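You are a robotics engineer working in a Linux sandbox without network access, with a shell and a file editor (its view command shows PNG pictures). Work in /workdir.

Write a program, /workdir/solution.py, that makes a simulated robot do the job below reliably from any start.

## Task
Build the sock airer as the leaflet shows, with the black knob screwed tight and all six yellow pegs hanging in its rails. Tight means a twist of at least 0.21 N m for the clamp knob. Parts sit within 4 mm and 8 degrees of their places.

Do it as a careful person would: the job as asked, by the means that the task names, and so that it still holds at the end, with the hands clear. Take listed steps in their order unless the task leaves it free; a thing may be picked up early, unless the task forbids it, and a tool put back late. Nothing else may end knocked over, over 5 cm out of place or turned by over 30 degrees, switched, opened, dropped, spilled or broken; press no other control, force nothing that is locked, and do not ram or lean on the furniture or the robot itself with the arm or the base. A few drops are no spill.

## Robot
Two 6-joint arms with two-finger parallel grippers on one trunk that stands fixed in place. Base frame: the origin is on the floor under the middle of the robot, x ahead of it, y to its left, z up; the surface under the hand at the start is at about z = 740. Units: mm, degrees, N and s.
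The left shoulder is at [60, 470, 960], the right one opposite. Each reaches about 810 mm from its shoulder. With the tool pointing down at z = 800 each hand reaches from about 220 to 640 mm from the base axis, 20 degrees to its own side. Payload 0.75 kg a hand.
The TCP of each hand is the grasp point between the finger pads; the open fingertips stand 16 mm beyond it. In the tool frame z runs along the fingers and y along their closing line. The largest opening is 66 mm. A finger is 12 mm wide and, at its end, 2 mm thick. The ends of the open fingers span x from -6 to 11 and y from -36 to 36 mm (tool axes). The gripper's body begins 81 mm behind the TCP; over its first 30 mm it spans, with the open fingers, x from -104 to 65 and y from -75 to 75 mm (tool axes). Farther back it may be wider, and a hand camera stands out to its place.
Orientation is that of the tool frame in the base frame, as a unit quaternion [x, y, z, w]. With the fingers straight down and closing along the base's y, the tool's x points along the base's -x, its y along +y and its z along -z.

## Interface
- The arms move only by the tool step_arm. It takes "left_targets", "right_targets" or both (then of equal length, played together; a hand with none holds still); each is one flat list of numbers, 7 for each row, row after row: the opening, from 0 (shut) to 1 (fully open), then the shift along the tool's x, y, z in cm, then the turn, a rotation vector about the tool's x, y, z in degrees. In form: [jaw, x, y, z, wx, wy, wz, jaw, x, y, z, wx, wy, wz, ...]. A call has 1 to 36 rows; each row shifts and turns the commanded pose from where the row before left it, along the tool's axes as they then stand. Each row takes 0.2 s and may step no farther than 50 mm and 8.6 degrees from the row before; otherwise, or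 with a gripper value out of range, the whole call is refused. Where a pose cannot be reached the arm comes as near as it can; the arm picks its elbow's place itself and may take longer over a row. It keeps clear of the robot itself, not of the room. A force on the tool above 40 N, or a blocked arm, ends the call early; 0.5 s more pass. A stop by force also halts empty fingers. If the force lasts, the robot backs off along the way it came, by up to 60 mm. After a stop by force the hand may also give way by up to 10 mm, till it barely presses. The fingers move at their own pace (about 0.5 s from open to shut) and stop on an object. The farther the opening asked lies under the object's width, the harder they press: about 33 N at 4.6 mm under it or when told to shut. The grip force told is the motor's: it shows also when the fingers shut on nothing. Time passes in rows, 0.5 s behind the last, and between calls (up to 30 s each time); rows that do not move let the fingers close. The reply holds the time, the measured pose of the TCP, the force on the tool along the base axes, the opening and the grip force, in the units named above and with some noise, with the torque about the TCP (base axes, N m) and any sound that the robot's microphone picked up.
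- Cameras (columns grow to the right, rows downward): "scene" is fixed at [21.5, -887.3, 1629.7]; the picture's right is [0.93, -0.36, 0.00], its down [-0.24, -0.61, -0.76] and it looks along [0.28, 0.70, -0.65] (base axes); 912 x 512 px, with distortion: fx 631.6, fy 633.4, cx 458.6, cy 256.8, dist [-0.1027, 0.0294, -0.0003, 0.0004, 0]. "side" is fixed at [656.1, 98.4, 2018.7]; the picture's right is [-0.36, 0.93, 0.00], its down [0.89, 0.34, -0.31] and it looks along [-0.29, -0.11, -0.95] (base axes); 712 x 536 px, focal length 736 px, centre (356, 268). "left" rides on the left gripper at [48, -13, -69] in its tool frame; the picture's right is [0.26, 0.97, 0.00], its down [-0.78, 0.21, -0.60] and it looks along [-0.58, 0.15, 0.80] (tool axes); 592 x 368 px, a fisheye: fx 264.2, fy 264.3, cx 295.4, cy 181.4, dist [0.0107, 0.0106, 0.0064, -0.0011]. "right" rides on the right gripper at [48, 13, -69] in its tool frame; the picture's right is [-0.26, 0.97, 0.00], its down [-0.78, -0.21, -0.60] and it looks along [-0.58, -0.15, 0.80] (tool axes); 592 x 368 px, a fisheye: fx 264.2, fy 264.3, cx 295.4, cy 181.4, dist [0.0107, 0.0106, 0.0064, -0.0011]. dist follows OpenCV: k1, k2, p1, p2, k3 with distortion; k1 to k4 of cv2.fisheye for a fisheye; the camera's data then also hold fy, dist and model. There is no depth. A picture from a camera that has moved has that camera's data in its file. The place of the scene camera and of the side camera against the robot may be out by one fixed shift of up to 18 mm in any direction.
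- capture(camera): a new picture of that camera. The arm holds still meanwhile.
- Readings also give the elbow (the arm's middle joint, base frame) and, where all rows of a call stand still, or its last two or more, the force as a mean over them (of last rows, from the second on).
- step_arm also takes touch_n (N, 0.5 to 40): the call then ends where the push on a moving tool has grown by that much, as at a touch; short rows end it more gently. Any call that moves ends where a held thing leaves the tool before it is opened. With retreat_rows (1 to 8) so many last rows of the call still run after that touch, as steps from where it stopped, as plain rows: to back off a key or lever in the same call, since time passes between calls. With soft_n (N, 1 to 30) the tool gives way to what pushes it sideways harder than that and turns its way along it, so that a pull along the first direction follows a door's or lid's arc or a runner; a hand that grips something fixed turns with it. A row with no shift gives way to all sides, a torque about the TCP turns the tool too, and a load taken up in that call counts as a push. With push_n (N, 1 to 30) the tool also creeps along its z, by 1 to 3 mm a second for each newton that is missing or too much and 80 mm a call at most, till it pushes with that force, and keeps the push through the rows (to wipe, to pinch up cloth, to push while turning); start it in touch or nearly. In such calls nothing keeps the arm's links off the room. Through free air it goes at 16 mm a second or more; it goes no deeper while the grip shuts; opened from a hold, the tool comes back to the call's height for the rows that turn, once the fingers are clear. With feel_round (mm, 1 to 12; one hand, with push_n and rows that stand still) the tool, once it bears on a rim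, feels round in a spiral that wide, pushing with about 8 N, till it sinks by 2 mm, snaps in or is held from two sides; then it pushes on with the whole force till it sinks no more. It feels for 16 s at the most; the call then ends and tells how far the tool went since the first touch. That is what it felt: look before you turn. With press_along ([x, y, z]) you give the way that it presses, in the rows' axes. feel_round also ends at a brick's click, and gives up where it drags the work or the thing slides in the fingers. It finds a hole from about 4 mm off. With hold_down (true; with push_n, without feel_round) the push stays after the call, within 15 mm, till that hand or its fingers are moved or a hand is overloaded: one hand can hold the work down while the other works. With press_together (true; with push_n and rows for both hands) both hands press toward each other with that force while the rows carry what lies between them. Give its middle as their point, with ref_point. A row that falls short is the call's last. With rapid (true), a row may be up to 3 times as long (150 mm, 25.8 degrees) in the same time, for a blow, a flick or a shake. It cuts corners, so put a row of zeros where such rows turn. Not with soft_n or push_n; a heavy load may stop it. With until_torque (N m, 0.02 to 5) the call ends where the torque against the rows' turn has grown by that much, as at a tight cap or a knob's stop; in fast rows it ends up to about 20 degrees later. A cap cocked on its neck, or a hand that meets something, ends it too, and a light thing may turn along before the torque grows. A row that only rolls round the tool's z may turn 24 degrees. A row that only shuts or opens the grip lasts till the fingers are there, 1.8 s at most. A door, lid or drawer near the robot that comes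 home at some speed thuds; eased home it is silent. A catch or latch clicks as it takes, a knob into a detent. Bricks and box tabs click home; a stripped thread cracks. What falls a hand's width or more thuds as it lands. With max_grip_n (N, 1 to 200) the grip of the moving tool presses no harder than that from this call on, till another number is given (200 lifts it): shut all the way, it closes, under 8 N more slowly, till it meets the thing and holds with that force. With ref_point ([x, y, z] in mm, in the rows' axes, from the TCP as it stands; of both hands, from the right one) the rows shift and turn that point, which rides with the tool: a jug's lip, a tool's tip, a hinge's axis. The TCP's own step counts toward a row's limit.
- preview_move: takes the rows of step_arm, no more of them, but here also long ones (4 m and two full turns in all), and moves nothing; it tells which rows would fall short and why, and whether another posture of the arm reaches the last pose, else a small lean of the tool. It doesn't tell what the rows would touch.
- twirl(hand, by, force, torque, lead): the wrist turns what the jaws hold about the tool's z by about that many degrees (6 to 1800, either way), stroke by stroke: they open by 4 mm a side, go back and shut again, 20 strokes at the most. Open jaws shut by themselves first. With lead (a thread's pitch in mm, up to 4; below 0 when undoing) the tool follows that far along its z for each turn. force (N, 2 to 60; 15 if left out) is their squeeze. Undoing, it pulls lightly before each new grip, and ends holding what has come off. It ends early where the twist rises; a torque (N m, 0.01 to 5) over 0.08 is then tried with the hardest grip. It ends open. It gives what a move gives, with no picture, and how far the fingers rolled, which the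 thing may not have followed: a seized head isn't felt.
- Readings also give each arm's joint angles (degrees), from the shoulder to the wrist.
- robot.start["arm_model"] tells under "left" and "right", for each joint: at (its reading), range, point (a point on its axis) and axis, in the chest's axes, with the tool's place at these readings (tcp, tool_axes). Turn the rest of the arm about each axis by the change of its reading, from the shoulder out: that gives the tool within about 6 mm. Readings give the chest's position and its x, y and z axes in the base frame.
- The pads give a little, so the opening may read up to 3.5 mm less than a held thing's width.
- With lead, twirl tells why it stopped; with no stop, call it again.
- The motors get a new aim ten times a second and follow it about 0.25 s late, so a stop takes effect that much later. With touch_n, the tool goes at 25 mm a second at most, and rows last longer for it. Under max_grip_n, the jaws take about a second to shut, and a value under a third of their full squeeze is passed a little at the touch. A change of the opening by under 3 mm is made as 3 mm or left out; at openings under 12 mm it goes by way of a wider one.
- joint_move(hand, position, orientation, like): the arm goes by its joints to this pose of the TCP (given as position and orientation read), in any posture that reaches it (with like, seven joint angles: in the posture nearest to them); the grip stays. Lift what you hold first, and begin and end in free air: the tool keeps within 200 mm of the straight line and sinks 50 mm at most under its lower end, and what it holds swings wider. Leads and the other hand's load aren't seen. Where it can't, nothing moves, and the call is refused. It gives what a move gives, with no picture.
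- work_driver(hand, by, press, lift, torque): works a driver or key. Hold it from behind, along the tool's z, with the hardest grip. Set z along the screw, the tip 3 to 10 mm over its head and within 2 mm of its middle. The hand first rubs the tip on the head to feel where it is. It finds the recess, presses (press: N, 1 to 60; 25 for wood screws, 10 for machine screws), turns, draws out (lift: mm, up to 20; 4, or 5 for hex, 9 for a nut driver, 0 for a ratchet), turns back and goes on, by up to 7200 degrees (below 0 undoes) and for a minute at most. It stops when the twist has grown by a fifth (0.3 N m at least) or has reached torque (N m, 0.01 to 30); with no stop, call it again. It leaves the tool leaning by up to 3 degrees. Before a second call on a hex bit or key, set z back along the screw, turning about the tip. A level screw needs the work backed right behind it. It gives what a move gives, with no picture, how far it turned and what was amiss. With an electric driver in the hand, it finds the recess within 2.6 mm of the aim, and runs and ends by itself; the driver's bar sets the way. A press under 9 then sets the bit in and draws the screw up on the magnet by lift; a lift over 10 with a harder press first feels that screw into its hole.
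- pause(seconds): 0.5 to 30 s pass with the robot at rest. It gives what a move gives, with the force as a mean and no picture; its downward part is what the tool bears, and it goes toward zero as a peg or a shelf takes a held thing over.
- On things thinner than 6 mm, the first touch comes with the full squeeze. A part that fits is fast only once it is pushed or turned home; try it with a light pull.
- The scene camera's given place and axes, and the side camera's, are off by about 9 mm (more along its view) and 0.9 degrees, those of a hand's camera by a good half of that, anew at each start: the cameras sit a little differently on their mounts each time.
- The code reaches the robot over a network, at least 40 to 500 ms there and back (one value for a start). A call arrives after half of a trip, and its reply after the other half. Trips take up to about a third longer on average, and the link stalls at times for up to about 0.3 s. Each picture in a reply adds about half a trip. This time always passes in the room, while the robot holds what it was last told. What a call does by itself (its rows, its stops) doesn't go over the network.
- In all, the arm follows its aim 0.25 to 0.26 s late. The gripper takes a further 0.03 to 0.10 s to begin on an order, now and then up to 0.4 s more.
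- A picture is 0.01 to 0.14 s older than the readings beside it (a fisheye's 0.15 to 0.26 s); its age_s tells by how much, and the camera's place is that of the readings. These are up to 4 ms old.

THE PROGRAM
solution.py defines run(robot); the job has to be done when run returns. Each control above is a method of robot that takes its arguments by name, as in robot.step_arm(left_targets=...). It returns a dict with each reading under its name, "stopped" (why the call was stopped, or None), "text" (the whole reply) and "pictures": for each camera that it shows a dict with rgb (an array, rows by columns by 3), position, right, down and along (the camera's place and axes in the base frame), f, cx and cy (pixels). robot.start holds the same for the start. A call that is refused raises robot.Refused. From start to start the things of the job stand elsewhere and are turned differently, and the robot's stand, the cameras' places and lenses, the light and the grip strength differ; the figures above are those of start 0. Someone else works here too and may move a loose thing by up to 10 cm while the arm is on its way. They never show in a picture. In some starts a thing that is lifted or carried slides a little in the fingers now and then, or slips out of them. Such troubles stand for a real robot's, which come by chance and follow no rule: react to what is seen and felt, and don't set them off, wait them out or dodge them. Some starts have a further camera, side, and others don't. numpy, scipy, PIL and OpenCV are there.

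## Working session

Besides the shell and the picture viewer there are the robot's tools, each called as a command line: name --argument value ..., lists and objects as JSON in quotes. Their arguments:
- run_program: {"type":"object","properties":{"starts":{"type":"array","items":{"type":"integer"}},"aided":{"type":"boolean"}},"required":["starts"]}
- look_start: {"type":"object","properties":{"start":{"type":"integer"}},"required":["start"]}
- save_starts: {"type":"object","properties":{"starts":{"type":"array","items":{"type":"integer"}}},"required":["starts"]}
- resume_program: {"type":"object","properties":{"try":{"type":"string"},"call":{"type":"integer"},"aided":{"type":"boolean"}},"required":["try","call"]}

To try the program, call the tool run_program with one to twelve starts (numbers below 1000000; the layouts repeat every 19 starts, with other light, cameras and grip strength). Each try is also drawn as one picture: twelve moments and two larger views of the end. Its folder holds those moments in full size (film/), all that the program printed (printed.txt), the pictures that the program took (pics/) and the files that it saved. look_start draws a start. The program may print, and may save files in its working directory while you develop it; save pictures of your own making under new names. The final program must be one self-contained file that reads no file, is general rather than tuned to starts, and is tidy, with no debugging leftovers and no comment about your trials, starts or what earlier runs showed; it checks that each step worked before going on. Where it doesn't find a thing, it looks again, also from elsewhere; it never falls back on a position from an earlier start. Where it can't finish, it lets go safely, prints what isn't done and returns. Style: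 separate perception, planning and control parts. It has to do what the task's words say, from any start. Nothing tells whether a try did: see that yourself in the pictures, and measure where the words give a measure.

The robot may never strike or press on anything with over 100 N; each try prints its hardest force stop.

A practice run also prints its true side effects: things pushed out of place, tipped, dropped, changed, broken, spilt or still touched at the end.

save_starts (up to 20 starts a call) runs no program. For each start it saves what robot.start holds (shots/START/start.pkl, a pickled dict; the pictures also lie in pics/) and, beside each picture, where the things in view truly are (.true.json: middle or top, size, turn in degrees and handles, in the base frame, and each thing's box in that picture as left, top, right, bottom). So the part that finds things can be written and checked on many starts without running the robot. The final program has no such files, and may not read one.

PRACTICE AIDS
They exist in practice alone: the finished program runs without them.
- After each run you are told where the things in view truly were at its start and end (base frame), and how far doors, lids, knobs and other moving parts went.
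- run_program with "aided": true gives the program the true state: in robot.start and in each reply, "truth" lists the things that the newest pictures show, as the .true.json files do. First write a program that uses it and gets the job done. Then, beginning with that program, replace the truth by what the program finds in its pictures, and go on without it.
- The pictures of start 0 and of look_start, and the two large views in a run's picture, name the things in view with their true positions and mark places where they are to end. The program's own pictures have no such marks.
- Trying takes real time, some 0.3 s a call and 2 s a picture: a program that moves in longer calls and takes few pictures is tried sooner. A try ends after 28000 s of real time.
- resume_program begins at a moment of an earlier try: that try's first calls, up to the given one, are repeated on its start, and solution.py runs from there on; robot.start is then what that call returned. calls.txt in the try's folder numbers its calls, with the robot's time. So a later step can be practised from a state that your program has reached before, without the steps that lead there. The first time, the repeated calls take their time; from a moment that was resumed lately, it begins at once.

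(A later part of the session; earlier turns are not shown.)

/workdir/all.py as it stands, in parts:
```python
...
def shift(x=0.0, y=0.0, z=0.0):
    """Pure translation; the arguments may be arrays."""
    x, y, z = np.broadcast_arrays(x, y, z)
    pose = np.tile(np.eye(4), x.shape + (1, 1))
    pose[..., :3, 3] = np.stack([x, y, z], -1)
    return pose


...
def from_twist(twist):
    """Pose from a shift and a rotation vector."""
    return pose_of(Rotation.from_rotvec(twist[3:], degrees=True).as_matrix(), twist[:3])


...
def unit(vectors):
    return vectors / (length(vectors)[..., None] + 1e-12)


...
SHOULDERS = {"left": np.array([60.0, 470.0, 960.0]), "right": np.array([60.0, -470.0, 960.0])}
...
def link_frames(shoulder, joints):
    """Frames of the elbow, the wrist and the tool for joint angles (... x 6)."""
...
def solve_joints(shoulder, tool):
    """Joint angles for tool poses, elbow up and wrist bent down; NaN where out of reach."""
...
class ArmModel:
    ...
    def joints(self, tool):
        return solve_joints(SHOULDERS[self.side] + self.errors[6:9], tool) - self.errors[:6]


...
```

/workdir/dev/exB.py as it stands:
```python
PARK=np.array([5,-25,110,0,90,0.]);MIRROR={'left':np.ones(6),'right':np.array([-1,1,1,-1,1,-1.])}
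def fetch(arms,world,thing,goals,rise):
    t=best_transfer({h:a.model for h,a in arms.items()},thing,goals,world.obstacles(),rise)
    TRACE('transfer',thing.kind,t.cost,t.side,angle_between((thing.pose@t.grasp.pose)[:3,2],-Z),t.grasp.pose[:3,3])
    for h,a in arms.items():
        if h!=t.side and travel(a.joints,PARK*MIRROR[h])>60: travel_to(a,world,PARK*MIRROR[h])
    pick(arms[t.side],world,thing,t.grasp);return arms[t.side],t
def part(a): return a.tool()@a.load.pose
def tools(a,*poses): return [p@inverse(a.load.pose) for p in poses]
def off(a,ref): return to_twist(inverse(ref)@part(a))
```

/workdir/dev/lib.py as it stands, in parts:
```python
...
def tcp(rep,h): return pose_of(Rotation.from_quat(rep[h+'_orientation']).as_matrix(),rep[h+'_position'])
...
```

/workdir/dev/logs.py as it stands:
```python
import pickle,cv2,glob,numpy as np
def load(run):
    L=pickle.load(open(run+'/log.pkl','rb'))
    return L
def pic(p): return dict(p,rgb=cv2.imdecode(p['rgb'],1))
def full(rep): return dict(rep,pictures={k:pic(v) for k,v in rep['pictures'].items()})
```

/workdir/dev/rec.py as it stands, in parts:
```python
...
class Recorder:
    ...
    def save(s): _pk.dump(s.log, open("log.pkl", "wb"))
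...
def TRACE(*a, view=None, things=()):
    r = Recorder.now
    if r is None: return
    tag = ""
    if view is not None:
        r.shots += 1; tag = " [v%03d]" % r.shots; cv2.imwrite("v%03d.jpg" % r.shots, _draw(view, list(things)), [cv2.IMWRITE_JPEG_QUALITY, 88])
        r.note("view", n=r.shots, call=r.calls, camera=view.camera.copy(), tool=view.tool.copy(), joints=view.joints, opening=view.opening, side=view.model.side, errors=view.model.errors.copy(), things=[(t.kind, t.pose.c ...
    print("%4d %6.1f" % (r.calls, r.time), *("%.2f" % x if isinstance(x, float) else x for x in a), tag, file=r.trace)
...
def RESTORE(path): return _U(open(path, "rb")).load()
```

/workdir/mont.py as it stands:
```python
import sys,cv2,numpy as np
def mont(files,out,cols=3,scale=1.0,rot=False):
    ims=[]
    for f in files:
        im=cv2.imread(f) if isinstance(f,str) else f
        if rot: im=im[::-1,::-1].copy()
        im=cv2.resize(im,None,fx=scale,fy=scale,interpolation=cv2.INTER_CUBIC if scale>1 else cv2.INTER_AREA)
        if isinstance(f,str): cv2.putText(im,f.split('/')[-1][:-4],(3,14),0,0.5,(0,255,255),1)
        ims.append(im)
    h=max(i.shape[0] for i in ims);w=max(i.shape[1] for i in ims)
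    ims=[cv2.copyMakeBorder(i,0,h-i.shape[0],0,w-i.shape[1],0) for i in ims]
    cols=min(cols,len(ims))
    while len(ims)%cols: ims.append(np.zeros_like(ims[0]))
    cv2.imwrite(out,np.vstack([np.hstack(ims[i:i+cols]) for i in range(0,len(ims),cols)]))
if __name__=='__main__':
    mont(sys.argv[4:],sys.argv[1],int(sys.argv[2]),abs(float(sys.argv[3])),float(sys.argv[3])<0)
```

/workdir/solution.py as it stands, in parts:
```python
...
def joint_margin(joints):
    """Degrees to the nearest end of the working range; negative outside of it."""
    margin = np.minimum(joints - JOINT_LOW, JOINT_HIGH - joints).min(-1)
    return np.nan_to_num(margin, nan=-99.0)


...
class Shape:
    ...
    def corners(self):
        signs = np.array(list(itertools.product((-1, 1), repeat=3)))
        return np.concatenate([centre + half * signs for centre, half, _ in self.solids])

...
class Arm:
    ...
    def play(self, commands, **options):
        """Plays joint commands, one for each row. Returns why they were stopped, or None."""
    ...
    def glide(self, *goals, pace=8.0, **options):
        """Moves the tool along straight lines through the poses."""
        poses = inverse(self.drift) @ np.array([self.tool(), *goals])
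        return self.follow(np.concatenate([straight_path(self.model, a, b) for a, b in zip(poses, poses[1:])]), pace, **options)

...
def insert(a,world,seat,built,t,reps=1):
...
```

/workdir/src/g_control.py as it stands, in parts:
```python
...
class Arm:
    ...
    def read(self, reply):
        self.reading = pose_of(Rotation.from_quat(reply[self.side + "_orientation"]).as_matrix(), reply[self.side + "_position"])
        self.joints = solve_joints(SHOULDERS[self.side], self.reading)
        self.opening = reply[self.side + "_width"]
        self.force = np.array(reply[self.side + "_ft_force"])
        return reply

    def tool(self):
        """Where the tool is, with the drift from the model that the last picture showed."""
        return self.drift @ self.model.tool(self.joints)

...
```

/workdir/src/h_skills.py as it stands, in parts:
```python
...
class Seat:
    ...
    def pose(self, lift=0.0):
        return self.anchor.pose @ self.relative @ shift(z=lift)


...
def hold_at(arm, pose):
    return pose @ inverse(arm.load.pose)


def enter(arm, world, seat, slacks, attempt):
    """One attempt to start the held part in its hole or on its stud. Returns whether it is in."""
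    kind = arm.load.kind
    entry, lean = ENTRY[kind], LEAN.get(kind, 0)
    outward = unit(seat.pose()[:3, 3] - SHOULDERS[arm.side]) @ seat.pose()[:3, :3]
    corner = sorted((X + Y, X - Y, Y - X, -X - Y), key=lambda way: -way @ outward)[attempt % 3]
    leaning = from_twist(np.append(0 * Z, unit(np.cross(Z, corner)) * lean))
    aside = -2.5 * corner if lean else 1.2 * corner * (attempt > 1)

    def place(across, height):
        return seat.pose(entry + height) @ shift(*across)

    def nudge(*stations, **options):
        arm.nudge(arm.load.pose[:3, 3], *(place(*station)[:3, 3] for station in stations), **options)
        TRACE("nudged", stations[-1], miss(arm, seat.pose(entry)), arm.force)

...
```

resume_program --try "014_start2" --call 112

```text
start 2: the program crashed; ended at 198 s after 0 calls; force stops 0; side effects: pa post is still touched; picture: runs/017_start2/film.png
truly, at the start (base frame, mm): airer base middle [467.0, 68.0, 765.0], turned 174.0 degrees; airer post middle [465.0, -212.0, 847.0], turned -110.0 degrees; square hub middle [454.0, -61.0, 746.0], turned 78.0 degrees; white rail middle [453.0, 297.0, 749.0], turned 35.0 degrees; red rail middle [440.0, 180.0, 749.0], turned 1.0 degrees; sock peg middle [525.0, -128.0, 773.0], turned 135.0 degrees; sock peg middle [284.0, -161.0, 773.0], turned -93.0 degrees; sock peg middle [379.0, -248.0, 773.0], turned -54.0 degrees; sock peg middle [287.0, -102.0, 773.0], turned 61.0 degrees; sock peg middle [495.0, -342.0, 773.0], turned 6.0 degrees; sock peg middle [552.0, -44.0, 773.0], turned 7.0 degrees; round clamp disc middle [329.0, 118.0, 745.0], turned 78.0 degrees; clamp knob middle [343.0, 0.0, 751.0], turned -156.0 degrees; peg block middle [355.0, -145.0, 758.0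], turned -90.0 degrees; roller cover middle [410.0, -365.0, 793.0], turned 90.0 degrees; post block middle [465.0, -212.0, 760.0], turned -110.0 degrees
truly, at the end (base frame, mm): airer base middle [354.0, 43.0, 765.0], turned 174.0 degrees; airer post middle [354.0, 41.0, 918.0], turned -4.0 degrees; square hub middle [454.0, -61.0, 746.0], turned 78.0 degrees; white rail middle [453.0, 297.0, 749.0], turned 35.0 degrees; red rail middle [440.0, 180.0, 749.0], turned 1.0 degrees; sock peg middle [525.0, -128.0, 773.0], turned 135.0 degrees; sock peg middle [284.0, -161.0, 773.0], turned -93.0 degrees; sock peg middle [379.0, -248.0, 773.0], turned -54.0 degrees; sock peg middle [287.0, -102.0, 773.0], turned 61.0 degrees; sock peg middle [495.0, -342.0, 773.0], turned 6.0 degrees; sock peg middle [552.0, -44.0, 773.0], turned 7.0 degrees; round clamp disc middle [298.0, 297.0, 745.0], turned -27.0 degrees; clamp knob middle [293.0, 367.0, 751.0], turned 13.0 degrees; peg block middle [355.0, -145.0, 758.0], turned -90.0 degrees; post block middle [465.0, -213.0, 760.0], turned -110.0 degrees; leaflet middle [691.0, 173.0, 873.0], turned -90.0 degrees
Traceback (most recent call last):
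  File "solution.py", line 1541, in run
    built=[base];post=insert(a,world,Seat(base,t.goal),built,t,3)
                      ~~~~~~^^^^^^^^^^^^^^^^^^^^^^^^^^^^^^^^^^^^^
  File "solution.py", line 1528, in insert
    if enter(a,world,seat,slack,k+(rep if kind in LEAN else 0)): break
       ~~~~~^^^^^^^^^^^^^^^^^^^^^^^^^^^^^^^^^^^^^^^^^^^^^^^^^^^
  File "solution.py", line 1429, in enter
    arm.glide(hold_at(arm, place(aside, 20) @ leaning), learn=False)
    ~~~~~~~~~^^^^^^^^^^^^^^^^^^^^^^^^^^^^^^^^^^^^^^^^^^^^^^^^^^^^^^^
  File "solution.py", line 1238, in glide
    return self.follow(np.concatenate([straight_path(self.model, a, b) for a, b in zip(poses, poses[1:])]), pace, **options)
           ~~~~~~~~~~~^^^^^^^^^^^^^^^^^^^^^^^^^^^^^^^^^^^^^^^^^^^^^^^^^^^^^^^^^^^^^^^^^^^^^^^^^^^^^^^^^^^^^^^^^^^^^^^^^^^^^^
  File "solution.py", line 1216, in follow
    raise Trouble("a pose is out of reach")
<run_path>.Trouble: a pose is out of reach
```

```bash
cd /workdir; cat > dev/t15.py <<'EOF'
exec(open('/workdir/dev/lib.py').read());exec(open('/workdir/dev/rec.py').read());exec(open('/workdir/dev/exB.py').read())
arms,world,t=RESTORE('/workdir/runs/014_start2/cp112.pkl');a=arms[t.side];print(a.joints,a.model.errors)
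for c in (X+Y,X-Y,Y-X,-X-Y):
    L=from_twist(np.append(0*Z,unit(np.cross(Z,c))*5.5));print(t.goal[:3,:3]@c,a.model.joints(hold_at(a,t.goal@shift(z=65)@L)))
print(a.model.joints(hold_at(a,t.goal)),a.tool())
EOF
python dev/t15.py; python - <<'EOF'
import pickle
s=pickle.load(open('/workdir/shots/0/start.pkl','rb'))
for j in s['arm_model']['right']['joints'] if isinstance(s['arm_model']['right'],dict) and 'joints' in s['arm_model']['right'] else [s['arm_model']['right']]: print(j)
EOF
```

```text
[ 58.11  42.48  45.07   6.49  79.42 -25.57] [ 0.12 -0.04 -0.51  0.33  0.34 -2.55  4.37  2.14  0.69  1.11 -3.88  2.47 -0.2   0.1  -0.23]
[-1.07 -0.92 -0.  ] [ 59.11  33.94  62.46   5.2   65.17 -26.  ]
[-0.92  1.07  0.  ] [ 61.26  46.37  38.79   0.85  83.24 -22.39]
[ 0.92 -1.07 -0.  ] [ 54.72  39.73  52.27  13.07  74.02 -29.9 ]
[1.07 0.92 0.  ] [57.06   nan   nan   nan   nan   nan]
[ 58.04  43.76  56.45   7.22  66.72 -27.23] [[ -0.07  -1.     0.02 356.04]
 [ -0.96   0.07   0.26  47.41]
 [ -0.26  -0.    -0.97 964.64]
 [  0.     0.     0.     1.  ]]
{'at': [50.75, 10.61, 0.0, 82.73, 0.03, 87.29, 50.61], 'range': [[-175.0, 175.0], [-104.0, 70.0], [0.0, 0.0], [2.0, 178.0], [-175.0, 175.0], [-105.0, 126.0], [-175.0, 175.0]], 'point': [[60.0, -470.0, -48.0], [60.0, -470.0, 0.0], [60.0, -470.0, 0.0], [132.0, -381.9, 283.9], [258.3, -227.3, 272.2], [321.5, -150.0, 266.4], [320.7, -150.9, 161.7]], 'axis': [[0.0, 0.0, 1.0], [-0.7744, 0.6327, 0.0], [0.0, 0.0, 0.0], [-0.7744, 0.6327, 0.0], [0.6317, 0.7731, -0.0583], [-0.7744, 0.6328, 0.0005], [-0.0074, -0.0083, -0.9999]], 'slides': [False, False, False, False, False, False, False], 'tcp': [320.1, -151.6, 66.7], 'tool_axes': [[-1.0, -0.0015, 0.0067], [-0.0016, 1.0, -0.0083], [-0.0066, -0.0083, -0.9999]]}
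```

```bash
cd /workdir; python - <<'EOF'
p='/workdir/src/h_skills.py';s=open(p).read()
old=s[s.index('    outward = unit(seat.pose()'):s.index('    aside = -2.5')]
new='''    corners = [(way, from_twist(np.append(0 * Z, unit(np.cross(Z, way)) * lean))) for way in (X + Y, X - Y, -X - Y, Y - X)]
    margins = np.array([joint_margin(arm.model.joints(hold_at(arm, seat.pose([entry - 8, entry + 20]) @ leaning))).min()
                        for _, leaning in corners])
    ranking = np.argsort(-margins)[:max(1, (margins > 0).sum())]
    corner, leaning = corners[ranking[attempt % len(ranking)]]
'''
s=s.replace(old,new)
open(p,'w').write(s)
EOF
cat src/*.py dev/rec.py dev/exB.py dev/ex17.py > solution.py
```

```text
(no output)
```

resume_program --try "014_start2" --call 112

```text
start 2: the program crashed; ended at 359 s after 111 calls; force stops 0; side effects: pa hub is still touched; picture: runs/018_start2/film.png
truly, at the start (base frame, mm): airer base middle [467.0, 68.0, 765.0], turned 174.0 degrees; airer post middle [465.0, -212.0, 847.0], turned -110.0 degrees; square hub middle [454.0, -61.0, 746.0], turned 78.0 degrees; white rail middle [453.0, 297.0, 749.0], turned 35.0 degrees; red rail middle [440.0, 180.0, 749.0], turned 1.0 degrees; sock peg middle [525.0, -128.0, 773.0], turned 135.0 degrees; sock peg middle [284.0, -161.0, 773.0], turned -93.0 degrees; sock peg middle [379.0, -248.0, 773.0], turned -54.0 degrees; sock peg middle [287.0, -102.0, 773.0], turned 61.0 degrees; sock peg middle [495.0, -342.0, 773.0], turned 6.0 degrees; sock peg middle [552.0, -44.0, 773.0], turned 7.0 degrees; round clamp disc middle [329.0, 118.0, 745.0], turned 78.0 degrees; clamp knob middle [343.0, 0.0, 751.0], turned -156.0 degrees; peg block middle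 [355.0, -145.0, 758.0], turned -90.0 degrees; roller cover middle [410.0, -365.0, 793.0], turned 90.0 degrees; post block middle [465.0, -212.0, 760.0], turned -110.0 degrees
truly, at the end (base frame, mm): airer base middle [354.0, 43.0, 765.0], turned 175.0 degrees; airer post middle [354.0, 44.0, 857.0], turned -5.0 degrees; square hub middle [356.0, 52.0, 954.0], turned 175.0 degrees; white rail middle [453.0, 297.0, 749.0], turned 35.0 degrees; red rail middle [440.0, 180.0, 749.0], turned 1.0 degrees; sock peg middle [525.0, -128.0, 773.0], turned 135.0 degrees; sock peg middle [284.0, -161.0, 773.0], turned -93.0 degrees; sock peg middle [379.0, -248.0, 773.0], turned -54.0 degrees; sock peg middle [287.0, -102.0, 773.0], turned 61.0 degrees; sock peg middle [495.0, -342.0, 773.0], turned 6.0 degrees; sock peg middle [552.0, -44.0, 773.0], turned 7.0 degrees; round clamp disc middle [298.0, 297.0, 745.0], turned -27.0 degrees; clamp knob middle [293.0, 367.0, 751.0], turned 13.0 degrees; peg block middle [355.0, -145.0, 758.0], turned -90.0 degrees; post block middle [465.0, -213.0, 760.0], turned -110.0 degrees; leaflet middle [691.0, 173.0, 873.0], turned -90.0 degrees
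Traceback (most recent call last):
  File "solution.py", line 1550, in run
    insert(a,world,Seat(post,t.goal),built,t,3)
    ~~~~~~^^^^^^^^^^^^^^^^^^^^^^^^^^^^^^^^^^^^^
  File "solution.py", line 1530, in insert
    if enter(a,world,seat,slack,k+(rep if kind in LEAN else 0)): break
       ~~~~~^^^^^^^^^^^^^^^^^^^^^^^^^^^^^^^^^^^^^^^^^^^^^^^^^^^
  File "solution.py", line 1431, in enter
    arm.glide(hold_at(arm, place(aside, 20) @ leaning), learn=False)
    ~~~~~~~~~^^^^^^^^^^^^^^^^^^^^^^^^^^^^^^^^^^^^^^^^^^^^^^^^^^^^^^^
  File "solution.py", line 1238, in glide
    return self.follow(np.concatenate([straight_path(self.model, a, b) for a, b in zip(poses, poses[1:])]), pace, **options)
           ~~~~~~~~~~~^^^^^^^^^^^^^^^^^^^^^^^^^^^^^^^^^^^^^^^^^^^^^^^^^^^^^^^^^^^^^^^^^^^^^^^^^^^^^^^^^^^^^^^^^^^^^^^^^^^^^^
  File "solution.py", line 1216, in follow
    raise Trouble("a pose is out of reach")
<run_path>.Trouble: a pose is out of reach
```

```bash
cd /workdir; cut -c1-230 runs/018_start2/trace.txt | sed 's/  */ /g'
```

```text
 115 203.5 load 0.66 [-0.03 -0.23 -1.38 -0.05 0.23 -1.09] [v001]
 115 203.5 observe [-0.06 0.03 -0.42 -0.03 -0.09 0.02] | base 0.77 [ 0.01 -0. -0.02 -0. 0.02 0. ] [v002]
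 115 203.5 hover 0 [-1.97 -0.78 11.43 -3.78 4.1 1.09] 
 116 204.9 nudged (array([-2.5, -2.5, -0. ]), 5) [-1.63 0.03 3.7 -3.21 3.86 1.05] [-3.1 -5.8 0.5] 
 117 205.7 nudged (array([-2.5, -2.5, -0. ]), 3.5) [-1.85 -1.5 3.45 -3.45 3.93 1.04] [-4.9 -7.4 0.3] 
 118 206.5 nudged (array([-2.5, -2.5, -0. ]), 2.5) [-2.69 -2.66 2.18 -3.53 4.01 1.02] [-4.5 -7.4 -0.2] 
 119 207.5 nudged (array([-2.5, -2.5, -0. ]), -3) [-4.57 -5.1 0.89 -3.86 4.32 0.89] [-1.6 -5.4 3.8] 
 120 209.3 nudged (array([1.5, 1.5, 0. ]), -8) [-2.46 -3.01 0.72 -3.37 4.38 1.3 ] [-0.8 -2.4 6.6] 
 121 209.3 load 0.66 [-0.09 -0.01 0. 0.18 -0.76 -0.24] [v003]
 121 209.3 observe [ 0.18 0.1 -0.53 -0.05 -0.1 0.03] | base 0.74 [ 0.03 -0.01 -0.02 -0.01 0.03 0.04] [v004]
 121 209.3 seen [-2.89 -4.59 0.94 -4.16 4.6 1.45] 
 125 216.6 load 0.61 [-0.12 -0.03 0.08 -0.19 0.32 -0.17] [v005]
 125 216.6 observe [-0.13 -0.24 -0.43 -0.04 -0.08 -0. ] | base 0.67 [ 0.01 0.01 -0.02 -0.01 0.02 -0.29] [v006]
 125 216.6 hover 1 [-1.71 -3.36 12.69 -3.98 -3.4 0.57] 
 128 219.0 load 0.60 [ 0. -0.01 0.01 -0.1 0.06 -0.33] [v007]
 128 219.0 observe [-0.49 -0.34 -1.05 -0.04 -0.12 0.02] | base 0.67 [ 0.01 0.02 -0.05 -0.02 0.02 -0.04] [v008]
 128 219.0 hover 1 [ 1.92 -4.2 13.75 -4.24 -3.9 0.5 ] 
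 129 220.4 nudged (array([ 2.5, -2.5, -0. ]), 5) [ 1.35 -3.77 2.53 -3.82 -4.19 0.13] [-6.2 -7.8 -0.3] 
 130 221.2 nudged (array([ 2.5, -2.5, -0. ]), 3.5) [ 0.31 -1.24 -1.14 -3.48 -4.2 0.05] [4.7 6.1 3. ] 
 131 222.0 nudged (array([ 2.5, -2.5, -0. ]), 2.5) [ 0.31 -1.12 -1.37 -3.4 -4.12 0.04] [-0.1 -2.5 1.3] 
 132 222.8 nudged (array([ 2.5, -2.5, -0. ]), -3) [ 0.85 -0.84 -3.22 -3.17 -4. 0.35] [ -4.8 -10.8 -1.1] 
 133 224.6 nudged (array([-1.5, 1.5, 0. ]), -8) [ 0.14 1.21 -5.95 -2.91 -4.08 0.28] [-3.1 -5.9 3.5] 
 134 224.6 load 0.55 [ 0.52 0.24 0.54 -0.59 0.98 0.63] [v009]
 134 224.6 observe [-0.56 -0.19 0.26 0.05 -0.09 -0.02] | base 0.64 [-0.03 0.01 0.02 0. 0. -0.1 ] [v010]
 134 224.6 seen [ 2.2 3.4 -7.82 -1.9 -4.76 -0.01] 
 134 224.6 RESULT post 1 
 138 229.9 load 0.60 [ 0.17 0.17 0.48 -0.07 0.02 -0.38] [v011]
 138 229.9 observe [-0.87 0.54 -0.68 -0.14 -0.17 0.02] | base 0.70 [-0.02 -0.01 -0.03 -0.01 0.01 -0.02] [v012]
 138 229.9 hover 1 [ 3.85 -0.02 7.52 -3.56 -4.03 0.35] 
 139 231.1 nudged (array([ 2.5, -2.5, -0. ]), 5) [ 2.28 -2.19 6.33 -3.81 -3.81 0.23] [0.7 1.1 2.2] 
 140 232.3 nudged (array([ 2.5, -2.5, -0. ]), -3) [ 1.88 -5.4 0.16 -4.06 -3.73 0.22] [4.5 4.6 6.8] 
 141 234.3 nudged (array([-1.5, 1.5, 0. ]), -8) [ 0.95 -0.69 -0.31 -3.65 -4.35 -0.18] [ -8.9 -13.2 4.6] 
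 142 234.3 load 0.56 [ 0.09 0.04 -0.01 -0.71 -0.96 0.36] [v013]
 142 234.3 observe [-0.18 -0.25 0.24 -0.05 -0.05 0.01] | base 0.67 [-0.01 0.01 0.01 -0.01 0. -0.24] [v014]
 142 234.3 seen [ 1.79 -2.27 -1.21 -4.51 -5.04 -0.11] 
 146 242.5 load 0.63 [-0.26 0. 0.14 -0.21 -0.24 0.15] [v015]
 146 242.5 observe [-2.57 -0.38 -2.46 0.01 -0.29 -0. ] | base 0.73 [-0.06 0.01 -0.11 -0.01 0. -0.08] [v016]
 146 242.5 hover 2 [ 1.05 -0.67 11.44 3.55 3.63 0.28] 
 149 245.0 load 0.64 [-0.23 -0.21 -0.35 0.47 -1.22 0.09] [v017]
 149 245.0 observe [-0.52 0.47 -0.19 -0. -0.07 -0.02] | base 0.81 [-0.02 -0.02 -0.01 0.01 0. -0.09] [v018]
 149 245.0 hover 2 [-3.25 1.39 8.49 2.87 4.36 -0.29] 
 150 246.2 nudged (array([-2.5, 2.5, -0. ]), 5) [-3.53 2.75 6.21 3.11 4.28 -0.28] [-1.3 -2.3 0.9] 
 151 247.0 nudged (array([-2.5, 2.5, -0. ]), 3.5) [-0.7 0.66 0.92 3.2 4.23 -0.03] [-3.5 -6.7 -0.5] 
 152 247.8 nudged (array([-2.5, 2.5, -0. ]), 2.5) [ 0.98 3.89 -1.83 3.93 3.84 0.01] [ -7.7 -12.9 -3.2] 
 153 248.8 nudged (array([-2.5, 2.5, -0. ]), -3) [ 0.88 3.17 -2.36 3.86 3.74 -0.05] [-10.4 -17.6 -2.4] 
 154 250.8 nudged (array([ 1.5, -1.5, 0. ]), -8) [ 0.14 -2.47 -3.62 3.12 4. 0.08] [2. 3.5 4.5] 
 155 250.8 load 0.63 [-0.42 -0.29 -0.56 0.05 0.74 0.48] [v019]
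 155 250.8 observe [-0.92 0.26 -0.33 -0.04 -0.09 -0.01] | base 0.81 [-0.03 -0.01 -0.01 -0. -0. -0.18] [v020]
 155 250.8 seen [ 0.03 -1.48 -2.66 3.81 3.89 -0.26] 
 159 260.4 load 0.64 [ 0.37 0.05 -0.54 0.01 -0.25 -0.06] [v021]
 159 260.4 observe [-0.22 0.11 -0.68 0.01 -0.1 -0.02] | base 0.75 [ 0.01 -0.01 -0.03 0. 0.02 -0.36] [v022]
 159 260.4 hover 3 [-0.84 -2.6 12.94 -4.23 3.82 0.65] 
 160 261.9 nudged (array([-2.5, -2.5, -0. ]), 5) [-4.92 -4.33 7.73 -4.49 4.03 0.37] [0.5 0.7 3.3] 
 161 263.1 nudged (array([-2.5, -2.5, -0. ]), 3.5) [-3.74 -2.44 4.61 -4.07 3.8 0.48] [0.4 1.7 2.8] 
 162 263.9 nudged (array([-2.5, -2.5, -0. ]), 2.5) [-2.08 -0.88 1.53 -3.66 3.76 0.73] [2.9 3.8 3.3] 
 163 264.9 nudged (array([-2.5, -2.5, -0. ]), -3) [-1.72 -2.91 0.28 -3.99 3.75 0.65] [-2.8 -4.9 6.7] 
 164 266.7 nudged (array([1.5, 1.5, 0. ]), -8) [-0.12 0.34 -8.52 -3.06 3.39 0.94] [-2.1 -1.3 1.5] 
 165 266.7 load 0.58 [ 0.3 0.13 0.27 -0.16 0.5 0.34] [v023]
 165 266.7 observe [-0.61 0.02 -0.13 0.02 -0.06 -0.01] | base 0.74 [-0.02 -0. -0.01 0. -0. 0.06] [v024]
 165 266.7 seen [ 0.41 1.27 -9.38 -2.54 3.15 0.55] 
 165 266.7 RESULT post 2 
 169 275.5 load 0.63 [-0.21 0.08 0.92 0.18 -0.74 0.1 ] [v025]
 169 275.5 observe [-1.22 -0.43 -0.63 0.04 -0.15 -0. ] | base 0.79 [-0.04 0.01 -0.02 -0. 0. -0.02] [v026]
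 169 275.5 hover 2 [-1.88 0.65 8.95 3.13 3.91 0.1 ] 
 170 276.7 nudged (array([-2.5, 2.5, -0. ]), 5) [-2.41 5.89 1.05 4.11 3.58 -0.11] [ -7.5 -14.3 -3.4] 
 171 277.5 nudged (array([-2.5, 2.5, -0. ]), 3.5) [-3.7 3.1 -0. 3.62 3.74 -0.05] [4.4 7.9 9.8] 
 172 278.3 nudged (array([-2.5, 2.5, -0. ]), 2.5) [-3.8 3.22 0.02 3.7 3.82 -0.06] [ 1.4 -0.5 6.3] 
 173 279.3 nudged (array([-2.5, 2.5, -0. ]), -3) [-3.36 1.97 0.13 3.62 3.92 0.09] [5.3 7.2 9.1] 
 174 281.3 nudged (array([ 1.5, -1.5, 0. ]), -8) [ 2.08 -0.19 -8.01 3.87 3.91 0.66] [-4.7 -7.8 -1.2] 
 175 281.3 load 0.64 [-0.52 -0.25 -0.8 0.91 -0.39 -0.87] [v027]
 175 281.3 observe [-1.4 -0.21 -0.85 0.01 -0.15 -0.01] | base 0.77 [-0.05 0.01 -0.03 -0. -0. -0.12] [v028]
 175 281.3 seen [-0.33 -1.64 -6.74 3.52 4.95 1.48] 
 175 281.3 RESULT post 0 
 176 287.7 down [-1.98 -6.11 11.96 -1.21 0.54 0.02] [ 4.5 9.4 17.3] 
 177 287.7 load 0.57 [ 0.02 -0.08 -0.69 -0.5 0.64 0.04] [v029]
 177 287.7 observe [-0.37 -0.04 0.38 0.03 -0.06 -0.01] | base 0.81 [-0.03 0. 0.02 0. 0. 0.02] [v030]
 177 287.7 down seen [-0.86 -3.36 11.23 -0.49 0.06 0.06] [ 4.5 9.4 17.3] 
 180 291.6 observe [-0.05 -0.32 0.99 -0.04 0.02 0.02] | base 0.77 [-0.06 -0.06 0.06 -0.01 -0.01 -0.07] | post 0.44 [ 0.14 -0.06 -1.05 0.48 -0.12 1.01] [v031]
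 180 291.6 checkpoint 180 
 180 291.6 transfer hub 3.41 right 15.00 [-0. -0.82 20.28] 
 182 301.2 close_in [-2.09 -1.66 -2.61] 0.55 
 183 301.2 pick look hub 0.76 [ 0.47 -1.59 0.03 -0.03 -0.01 -0.21] [v032]
 184 303.6 close_in [-0.53 -0.38 -0.1 ] 0.40 
 185 304.8 close_in [0.18 0.77 1.32] 0.39 
 186 306.0 gripped 53.00 [ 0.37 -0.79 1.26 0.12 0.33 0.18] [-7.4 -7. 3.5] 
 187 308.0 lifted None 53.00 [ 4.2 5.9 -5. ] 
 187 308.0 offset 10 
 189 315.4 load 0.73 [ 0.09 -0.06 -1.29 -0.2 1.59 0.14] [v033]
 189 315.4 observe [-1.01 -0.13 -0.36 0.06 -0.31 -0.01] | base 0.69 [-0.08 0.11 -0.05 0. 0. 0.01] | post 0.59 [-0.19 -0.08 0.13 0.76 -0.11 0.33] [v034]
 192 319.5 load 0.80 [ 0.08 0.01 -0.19 -0.02 0.2 -0.01] [v035]
 192 319.5 observe [-0.65 -0.43 -0.5 0.08 -0.22 -0.02] | base 0.68 [-0.07 0.07 -0.05 0. 0. -0.02] | post 0.82 [-0.1 -0.1 0.11 0.55 -0.07 -0.12] [v036]
 192 319.5 hover 0 [-1.68 3.15 14.8 -0.78 0.48 0.1 ] 
 193 321.1 nudged (array([0., 0., 0.]), 5) [ 1.21 -1.05 14.93 -1.43 0.84 0.36] [ -7.2 -11. 5.2] 
 194 322.5 nudged (array([0., 0., 0.]), 3.5) [-1.35 -1.43 15.16 -1.68 1.06 0.24] [-0.6 0. 13.2] 
 195 323.9 nudged (array([0., 0., 0.]), 2.5) [-0.49 0.6 14.58 -1.17 0.75 0.3 ] [ -8. -13.5 9.4] 
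 196 325.9 nudged (array([0., 0., 0.]), -7) [-1.12 -1.42 14.16 -1.58 0.68 0.39] [ -4.9 -10.8 17.1] 
 197 325.9 load 0.63 [-0.23 -0.08 0.33 -0.17 0.06 0.03] [v037]
 197 325.9 observe [-0.26 -0.54 -0.29 0.05 -0.24 -0.01] | base 0.71 [-0.12 0.04 -0.06 -0. 0. 0.05] | post 0.77 [-0.03 -0.21 0.17 0.91 0.02 -0.45] [v038]
 197 325.9 seen [-1.32 2.17 13.42 -2.46 0.45 0.86] 
 201 332.7 load 0.70 [-0.47 -0. 0.2 -0.12 -0.19 -0.18] [v039]
 201 332.7 observe [-1.18 -0.5 -0.55 -0. -0.14 0.02] | base 0.67 [ 0. 0.06 -0.02 0. -0. 0.02] | post 0.74 [-0.07 0.08 -0.02 -0.07 0.38 0.21] [v040]
 201 332.7 hover 1 [-1.28 -0.52 13.81 0.07 -0.54 0.06] 
 202 334.2 nudged (array([ 0., -0., 0.]), 5) [-0.29 -0.13 13.5 0.16 -0.61 0.16] [-0.3 -4.6 14.9] 
 203 336.0 nudged (array([ 0., -0., 0.]), -7) [ 0.39 -0.32 10.61 0.25 -0.82 0.36] [-1.5 -5.4 19.5] 
 204 336.0 load 0.39 [-0.46 -0.24 -0.16 0.14 0.16 -0.07] [v041]
 204 336.0 observe [-1.39 -0.22 -0.94 -0. -0.24 0.01] | base 0.67 [-0.04 0.08 -0.06 0. 0. -0.01] | post 0.68 [-0.12 -0. 0.05 0.3 0.24 0.37] [v042]
 204 336.0 seen [-0.38 0.3 11.28 -0.01 -0.91 0.02] 
 208 342.0 load 0.39 [-0.26 -0.13 -1.1 0.14 -1.76 -0.41] [v043]
 208 342.0 observe [-1.12 0.42 -0.33 0.09 -0.05 -0.06] | base 0.67 [ 0.04 0.13 -0. 0. -0. 0.02] | post 0.27 [-0.27 0.14 -0.04 -0.38 -0.58 -0.28] [v044]
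 208 342.0 hover 2 [ 2.39 -2.05 7.11 -0.88 0.7 0.74] 
 209 343.4 nudged (array([-1.2, -1.2, -0. ]), 5) [-0.14 -3.49 7. -1.78 0.71 0.4 ] [ 7.7 14.1 20.4] 
 210 344.4 nudged (array([-1.2, -1.2, -0. ]), 3.5) [-0.38 -1.93 5.73 -1.61 0.38 0.37] [ 0.1 1.6 17.8] 
 211 345.1 nudged (array([-1.2, -1.2, -0. ]), 2.5) [ 0.11 -1.26 4.19 -1.28 0.24 0.48] [ 0.9 1.9 16.8] 
 212 346.5 nudged (array([-1.2, -1.2, -0. ]), -7) [-0.88 -2.86 -1.73 -1.27 0.08 0.5 ] [ 2.3 6.4 22.5] 
 213 346.5 load 0.28 [-0.05 0.14 -0.03 0.01 1.04 0.05] [v045]
 213 346.5 observe [-0.95 0.56 -0.96 0.07 -0.12 -0.06] | base 0.66 [-0.06 -0.02 -0.06 0.01 0. -0.15] | post 0.84 [-0. -0.07 0.05 0.05 -0.48 -0.16] [v046]
 213 346.5 seen [ 1.09 -2.17 -1.18 -0.36 0.54 0.62] 
 217 352.4 load 0.24 [ 0.38 0.13 -0.5 -0.08 -0.97 -0.03] [v047]
 217 352.4 observe [-0.61 -0.41 -1.13 0.08 -0.12 -0.01] | base 0.69 [-0.04 -0.01 -0.06 0. 0.01 0.04] | post 0.73 [ 0.05 -0.07 0.03 0.17 -0.02 0.06] [v048]
 217 352.4 hover 3 [ 2.99 3.77 5.58 -0.43 -0.44 0.23] 
 218 353.8 nudged (array([1.2, 1.2, 0. ]), 5) [ 0.33 2.2 -1.7 -0.5 -0.38 0.13] [-1.6 -1.2 14.4] 
 219 354.6 nudged (array([1.2, 1.2, 0. ]), 3.5) [ 0.28 0.24 -1.5 -1. -0.36 0.29] [ 4.9 6. 20.8] 
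 220 355.4 nudged (array([1.2, 1.2, 0. ]), 2.5) [ 1.68 1.33 -2.07 -0.67 -0.66 0.42] [ -8.5 -13.8 11.1] 
 221 356.4 nudged (array([1.2, 1.2, 0. ]), -7) [ 1.02 1.35 -2.56 -0.66 -0.82 0.45] [ -9.6 -15.7 12.6] 
 222 356.4 load 0.25 [ 0.31 -0.04 -0.11 0.08 -0.45 0.07] [v049]
 222 356.4 observe [-1.23 -0.18 -1.37 0.03 -0.16 -0. ] | base 0.70 [-0.03 0. -0.06 -0. 0.01 0.18] | post 0.84 [ 0.01 -0.01 0.01 0. -0.06 0.01] [v050]
 222 356.4 seen [ 1.42 1.13 -2.15 -1.16 -0.75 0.35] 
```

```bash
cd /workdir; grep -E "after|says" runs/015_start2/trace.txt | cut -c1-330| sed 's/  */ /g' | head -12; python mont.py view/a.png 2 0.55 runs/018_start2/v029.jpg runs/018_start2/v031.jpg runs/018_start2/v038.jpg runs/018_start2/v050.jpg
```

```text
 117 223.1 says step_arm ['the right tool went since the first touch: [-1.7, -1.4, -1.2]'] 
 118 223.9 after [ -2.95 -6.79 -34.34 -2.09 1.94 -0.83] [4.1 7.8 0.6] 
 125 240.6 says step_arm ['the right tool went since the first touch: [1.5, 4.5, -34.0]', 'stopped in row 3 (right hand): it sank and bears again, or is held from two sides; the commanded pose is now the measured one'] 
 126 241.4 after [ -4.89 -10.02 -32.72 -2.48 1.1 0.08] [-2.1 -1.7 -2.2] 
 133 260.5 says step_arm ['the right tool went since the first touch: [0.0, -0.7, -8.1]', 'stopped in row 3 (right hand): it sank and bears again, or is held from two sides; the commanded pose is now the measured one'] 
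 134 261.4 after [ -2.25 -11.9 -32.69 -3.1 0.88 0.82] [-1.5 -0.5 -1.5] 
 141 272.7 says step_arm ['the right tool went since the first touch: [0.0, -0.8, -24.0]', 'stopped in row 3 (right hand): it sank and bears again, or is held from two sides; the commanded pose is now the measured one'] 
 142 273.4 after [ 0.3 -6.1 -24.17 -0.34 -1.02 0.18] [-4.7 -4.9 -3.3] 
```

View /workdir/view/a.png

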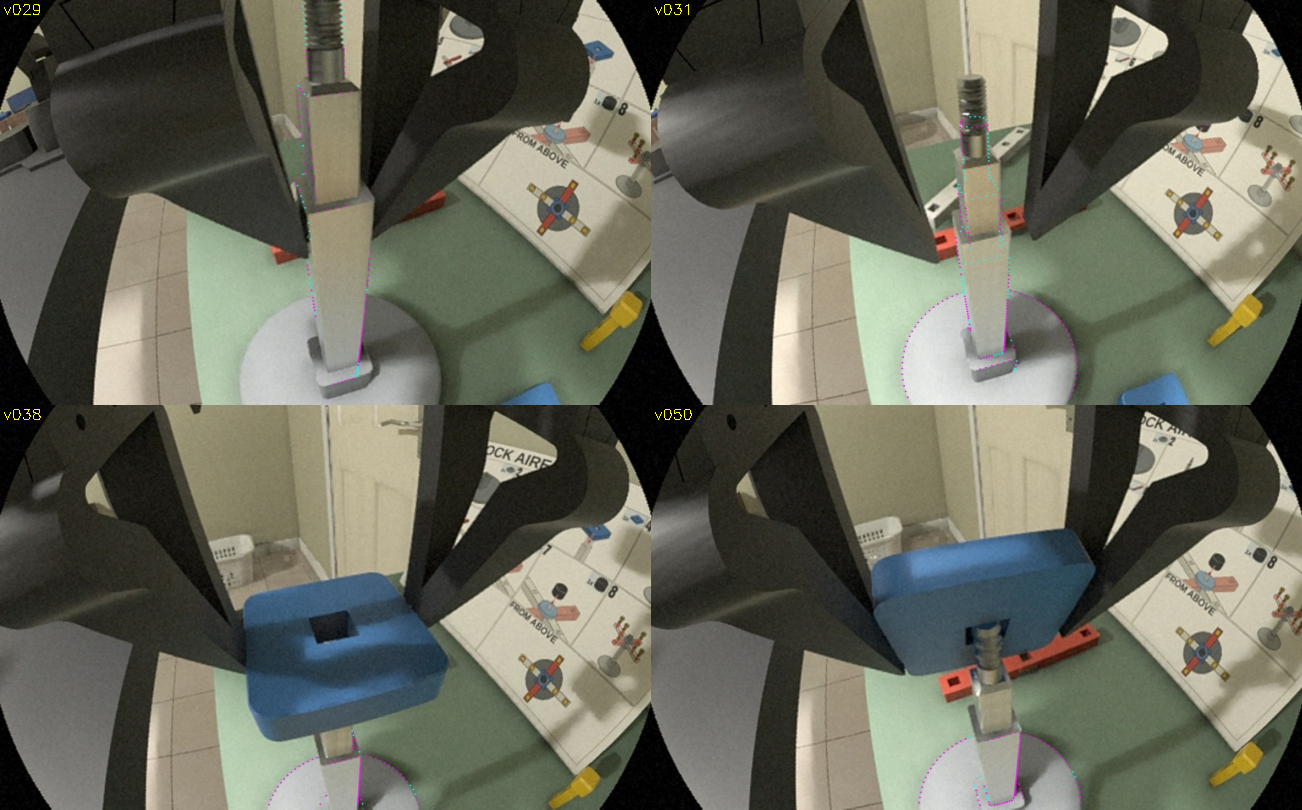

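```bash
cd /workdir; cat > dev/t16.py <<'EOF'
exec(open('/workdir/dev/lib.py').read());exec(open('/workdir/dev/rec.py').read())
arms,world,t=RESTORE('/workdir/runs/014_start2/cp112.pkl');a=arms[t.side];h='right'
L=load('runs/018_start2');cmd=link_frames(SHOULDERS[h],a.command)[2];n=112;print(a.lag_found)
def jac(q):
    T=link_frames(SHOULDERS[h],q)[2];T2=link_frames(SHOULDERS[h],q+.01*np.eye(6))[2]
    return np.c_[(T2[:,:3,3]-T[:3,3])/1000,Rotation.from_matrix(T2[:,:3,:3]@T[:3,:3].T).as_rotvec()]/np.radians(.01)
for name,k,r in L[1:]:
    if name=='note':continue
    n+=1
    if name=='step_arm':
        for row in np.array(k[h+'_targets']).reshape(-1,7): cmd=cmd@from_twist(row[1:]*[10,10,10,1,1,1])
        q=solve_joints(SHOULDERS[h],tcp(r,h));qc=solve_joints(SHOULDERS[h],cmd);tau=jac(q)@np.r_[r[h+'_ft_force'],r[h+'_torque']]
        if 112<n<175: print(n,'q',q[[0,1,2,4]],'c-q',(qc-q)[[0,1,2,3,4]],'tau',tau[[0,1,2,3,4]])
EOF
python dev/t16.py | sed 's/  */ /g' | head -48
```

```text
[[-0.14 -0.06 -0.09 -0.01 0.06 -0.08]
 [ 0. -0.19 -0.06 -0.03 0. -0.1 ]]
113 q [59. 34.93 61.19 65.88] c-q [ 0.14 -3.04 0.09 -0.11 -0.45] tau [ 0.14 -0.7 -4.33 0.21 -3.39]
114 q [59.02 34.68 63.17 63.7 ] c-q [ 0.12 -0.24 -0.42 0.09 0. ] tau [-0.04 -1.52 -1.54 -0.05 -0.51]
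116 q [59.04 35.55 62.98 63.64] c-q [ 0.14 -0.51 -0.3 0.02 -0.68] tau [-0.03 0.06 1.54 -0.03 1.41]
117 q [59.07 35.57 63.05 63.29] c-q [ 0.16 -0.41 -0.56 -0.1 -0.65] tau [0.37 0.28 2.2 0.04 1.9 ]
118 q [59.07 35.81 62.92 63.09] c-q [ 0.15 -0.53 -0.35 -0.02 -0.67] tau [ 0.2 0.53 2.29 -0.01 1.85]
119 q [59.1 35.97 62.98 62.4 ] c-q [ 0.13 -0.15 -0.55 0.1 -0.2 ] tau [-0.7 -1.68 0.3 -0.22 1.17]
120 q [59.33 35.89 63.05 62.85] c-q [ 0.13 0.3 -0.55 0.23 -0.01] tau [-0.25 -3.41 -1.41 -0.14 0.42]
122 q [59.51 35.69 60.99 65.48] c-q [-0.02 -3.11 -0.69 -0.01 -0.11] tau [-0.02 2.68 1.26 -0.02 -0.14]
123 q [55.34 40.41 51.38 74.82] c-q [-0.39 -0.11 -1.71 0.59 0.53] tau [ 1.05 2.19 4.85 -0.12 3.6 ]
124 q [55.13 40.67 52.21 73.03] c-q [-0.19 -0.29 -0.18 0.4 -0.28] tau [-0.19 -1.75 -1.63 0.06 -0.62]
126 q [55.4 40.46 51.83 74.13] c-q [ 0.04 -3.21 -0.61 0.38 -0.13] tau [ 0.29 3.82 2.54 -0.31 0.48]
127 q [55.23 40.27 52.98 72.61] c-q [-0.16 -2.91 0.38 0.13 -0.74] tau [-0.34 -0.81 -4.17 0.13 -3.52]
129 q [55.16 41.18 53.39 71.76] c-q [-0.14 -0.43 -0.7 -0.05 0.1 ] tau [0.73 0.33 2.11 0.01 1.83]
130 q [55.03 41.25 53.89 71.51] c-q [-0. -0.48 -0.79 0.12 0.68] tau [-0.48 -1.97 -2.67 0.05 -1.6 ]
131 q [55.09 41.27 53.87 71.52] c-q [ 0.33 -0.47 -0.28 0.12 -0.27] tau [-0.66 -0.63 0.08 -0.25 0.41]
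132 q [55.24 41.45 53.83 71.53] c-q [ 0.39 -0.48 -0.25 0.18 -0.42] tau [-0.85 0.88 2.77 -0.64 2.13]
133 q [55.1 41.54 54.15 71.42] c-q [ 0.1 -0.09 -0.61 0.01 -0.19] tau [-0.11 -1.55 0.53 -0.09 1.41]
135 q [55.36 40.96 51.84 74.69] c-q [ 0.02 -2.7 -1.72 -0.07 0.73] tau [ 0.06 3.52 2.36 -0.25 0.44]
136 q [55.32 38.75 54.75 71.53] c-q [-0.06 -2.72 -0.65 -0.06 0.25] tau [ 0.42 -0.91 -4.48 0.39 -3.69]
137 q [55.31 39.06 56.09 70.12] c-q [-0.06 -0.42 -0.33 0.01 -0.09] tau [-0.34 -1.53 -1.95 0.15 -0.98]
139 q [55.34 39.25 56.02 69.65] c-q [-0.05 -0.33 -0.41 0.14 -0.29] tau [ 0.05 -1.13 -0.86 0.04 -0.16]
140 q [55.44 39.81 56.27 68.6 ] c-q [ 0.22 0.03 -0.73 -0.04 0.3 ] tau [-0.88 -3.84 -3.45 0.05 -1.25]
141 q [54.92 39.82 56.27 69.29] c-q [ 0.16 0.37 -0.48 -0.27 -0.5 ] tau [ 0.51 -1.98 2.18 0.17 3.12]
143 q [55.05 39.6 54.54 71.79] c-q [ 0.15 -2.98 -1.23 -0.12 0.41] tau [ 0.06 3.5 2.56 -0.22 0.65]
144 q [61.77 45.06 41.72 81.81] c-q [ 0.13 0.09 -2.11 -0.38 0.78] tau [0.1 3.02 5.17 0.11 3.98]
145 q [61.87 45.16 43.31 79.73] c-q [-0.31 -0.25 -0.72 -0.08 -0.03] tau [0.7 0.02 1.23 0.26 1.38]
147 q [61.69 45.48 43.46 80.73] c-q [-0.27 -0.59 -2.26 -0.17 1.01] tau [-0.11 3.53 4.62 0.05 2.99]
148 q [61.66 45.1 43.53 79.73] c-q [-0.24 -3.09 -0.09 -0.02 -0.46] tau [ 0.6 -1.38 -4.49 0.21 -4.05]
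150 q [61.6 45.21 43.74 79.67] c-q [-0.15 -0.07 -0.72 0.09 0.64] tau [ 0.04 -0.67 0. -0.02 0.29]
151 q [61.92 45.67 43.88 79.18] c-q [ 0.05 -0.33 -0.65 0.08 0.04] tau [-0.09 0.77 1.9 -0.08 1.77]
152 q [61.91 46.12 43.48 79.96] c-q [-0.39 -0.73 -0.1 -0. -0.02] tau [0.39 2.02 3.67 0.19 2.74]
153 q [61.86 46.3 43.24 79.99] c-q [-0.54 -0.64 -0.27 -0.04 -0.62] tau [0.48 2.23 4.96 0.25 4.29]
154 q [61.97 46.57 43.06 79.12] c-q [-0.21 -0.27 -0.33 0.01 -0.18] tau [-0.07 -2.35 -1.84 -0.08 -0.5 ]
156 q [61.88 46.82 40.02 82.27] c-q [-0.23 -0.62 -0.85 0.04 -0.1 ] tau [-0.16 2.72 4.51 -0.02 3.55]
157 q [59.62 34.88 60.83 66.17] c-q [-0.18 -2.87 -0.05 0.2 -0.36] tau [-0.02 -0.73 -4.23 -0.03 -3.28]
158 q [59.86 35.1 62.12 64.58] c-q [ 0.02 -0.48 0.14 -0. -0.5 ] tau [-0.04 -2.05 -1.93 0.12 -0.67]
160 q [59.62 35.59 62.35 63.54] c-q [-0.23 -0.16 -0.61 0.06 0.18] tau [-0.01 -1.75 -1.19 0.03 -0.17]
161 q [59.62 35.81 62.46 63.7 ] c-q [ 0.18 -0.1 -0.49 -0.04 0.29] tau [ 0.2 -1.81 -1.53 0.11 -0.63]
162 q [59.77 35.95 62.71 63.71] c-q [ 0.1 -0.08 -0.63 0.14 0.22] tau [-0.37 -1.81 -2.05 -0.07 -0.86]
163 q [59.81 35.99 62.94 63.13] c-q [ 0.11 0.35 -0.62 -0.14 0.05] tau [ 0.03 -3.27 -0.59 0.05 1.14]
164 q [59.83 36.8 62.99 63.29] c-q [-0.18 -0.17 -0.43 0.01 0.38] tau [ 0.71 -1.09 -0.3 0.26 0.04]
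166 q [59.78 36.33 60.23 67.13] c-q [-0.2 -3.07 -0.77 -0.05 -0.25] tau [-0.38 3.47 2.37 -0.13 0.44]
167 q [61.6 46.38 39.86 82.83] c-q [ 0.14 -0.36 -1.19 -0.2 0.31] tau [-0.46 3.68 5.27 -0.03 3.82]
168 q [61.64 45.63 42.52 80.55] c-q [ 0.1 -2.78 -0.63 -0.18 0.22] tau [-0.05 -2.35 -5.33 -0.09 -4.5 ]
170 q [61.44 46.1 43.05 80.57] c-q [-0.19 -0.27 -1.12 0.05 0.27] tau [-0.17 2.24 4.03 -0. 3.08]
171 q [61.4 46.07 43.36 79.78] c-q [ 0.27 -0.21 -0.9 -0.11 0.43] tau [-0.03 -5.7 -4.67 -0.1 -1.76]
```

```bash
cd /workdir; cat > dev/ex18.py <<'EOF'
def jm(a,command,like=True):
    pose=link_frames(SHOULDERS[a.side],command)[2];q=command*(MIRROR['right']*MIRROR['right'] if a.side=='right' else MIRROR['right'])
    kw={'like':np.insert(q,2,0).tolist()} if like else {}
    a.read(a.robot.joint_move(hand=a.side,position=pose[:3,3].tolist(),orientation=Rotation.from_matrix(pose[:3,:3]).as_quat().tolist(),**kw));a.command=command
def run(robot):
    r=Recorder(robot,112)
    try:
        arms,world,t=RESTORE('/workdir/runs/014_start2/cp112.pkl');a=arms[t.side];a.rising=a.rising.astype(float)
        T=a.tool()
        for mode in ('like','plain','rows'):
            a.glide(shift(z=45)@T,learn=False);a.glide(shift(z=30)@T,learn=False)
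            go={'like':lambda c:jm(a,c),'plain':lambda c:jm(a,c,False),'rows':lambda c:a.play([c,c])}[mode]
            c=a.command.copy();c[2]=a.joints[2]-.6;go(c);q0=a.joints.copy();TRACE(mode,q0,c-q0)
            for j,d,n in ((4,.15,7),(4,-.15,7),(1,.12,6),(0,.1,7),(0,-.1,7)):
                out=[]
                for k in range(n):
                    c=c+d*np.eye(6)[j];go(c);out.append(a.joints-q0)
                out=np.array(out);TRACE(mode,j,d,out[:,j],'end',out[-1],'c-q',(c-a.joints)[j])
    finally: r.save()
EOF
cat src/*.py dev/rec.py dev/exB.py dev/ex18.py > solution.py
```

```text
(no output)
```

resume_program --try "014_start2" --call 112

```text
start 2: the program ran to its end; ended at 304 s after 111 calls; force stops 0; side effects: pa post is still touched; picture: runs/019_start2/film.png
truly, at the start (base frame, mm): airer base middle [467.0, 68.0, 765.0], turned 174.0 degrees; airer post middle [465.0, -212.0, 847.0], turned -110.0 degrees; square hub middle [454.0, -61.0, 746.0], turned 78.0 degrees; white rail middle [453.0, 297.0, 749.0], turned 35.0 degrees; red rail middle [440.0, 180.0, 749.0], turned 1.0 degrees; sock peg middle [525.0, -128.0, 773.0], turned 135.0 degrees; sock peg middle [284.0, -161.0, 773.0], turned -93.0 degrees; sock peg middle [379.0, -248.0, 773.0], turned -54.0 degrees; sock peg middle [287.0, -102.0, 773.0], turned 61.0 degrees; sock peg middle [495.0, -342.0, 773.0], turned 6.0 degrees; sock peg middle [552.0, -44.0, 773.0], turned 7.0 degrees; round clamp disc middle [329.0, 118.0, 745.0], turned 78.0 degrees; clamp knob middle [343.0, 0.0, 751.0], turned -156.0 degrees; peg block middle [355.0, -145.0, 758.0], turned -90.0 degrees; roller cover middle [410.0, -365.0, 793.0], turned 90.0 degrees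; post block middle [465.0, -212.0, 760.0], turned -110.0 degrees
truly, at the end (base frame, mm): airer base middle [354.0, 43.0, 765.0], turned 174.0 degrees; airer post middle [354.0, 47.0, 962.0], turned -4.0 degrees; square hub middle [454.0, -61.0, 746.0], turned 78.0 degrees; white rail middle [453.0, 297.0, 749.0], turned 35.0 degrees; red rail middle [440.0, 180.0, 749.0], turned 1.0 degrees; sock peg middle [525.0, -128.0, 773.0], turned 135.0 degrees; sock peg middle [284.0, -161.0, 773.0], turned -93.0 degrees; sock peg middle [379.0, -248.0, 773.0], turned -54.0 degrees; sock peg middle [287.0, -102.0, 773.0], turned 61.0 degrees; sock peg middle [495.0, -342.0, 773.0], turned 6.0 degrees; sock peg middle [552.0, -44.0, 773.0], turned 7.0 degrees; round clamp disc middle [298.0, 297.0, 745.0], turned -27.0 degrees; clamp knob middle [293.0, 367.0, 751.0], turned 13.0 degrees; peg block middle [355.0, -145.0, 758.0], turned -90.0 degrees; post block middle [465.0, -213.0, 760.0], turned -110.0 degrees; leaflet middle [691.0, 173.0, 873.0], turned -90.0 degrees
```

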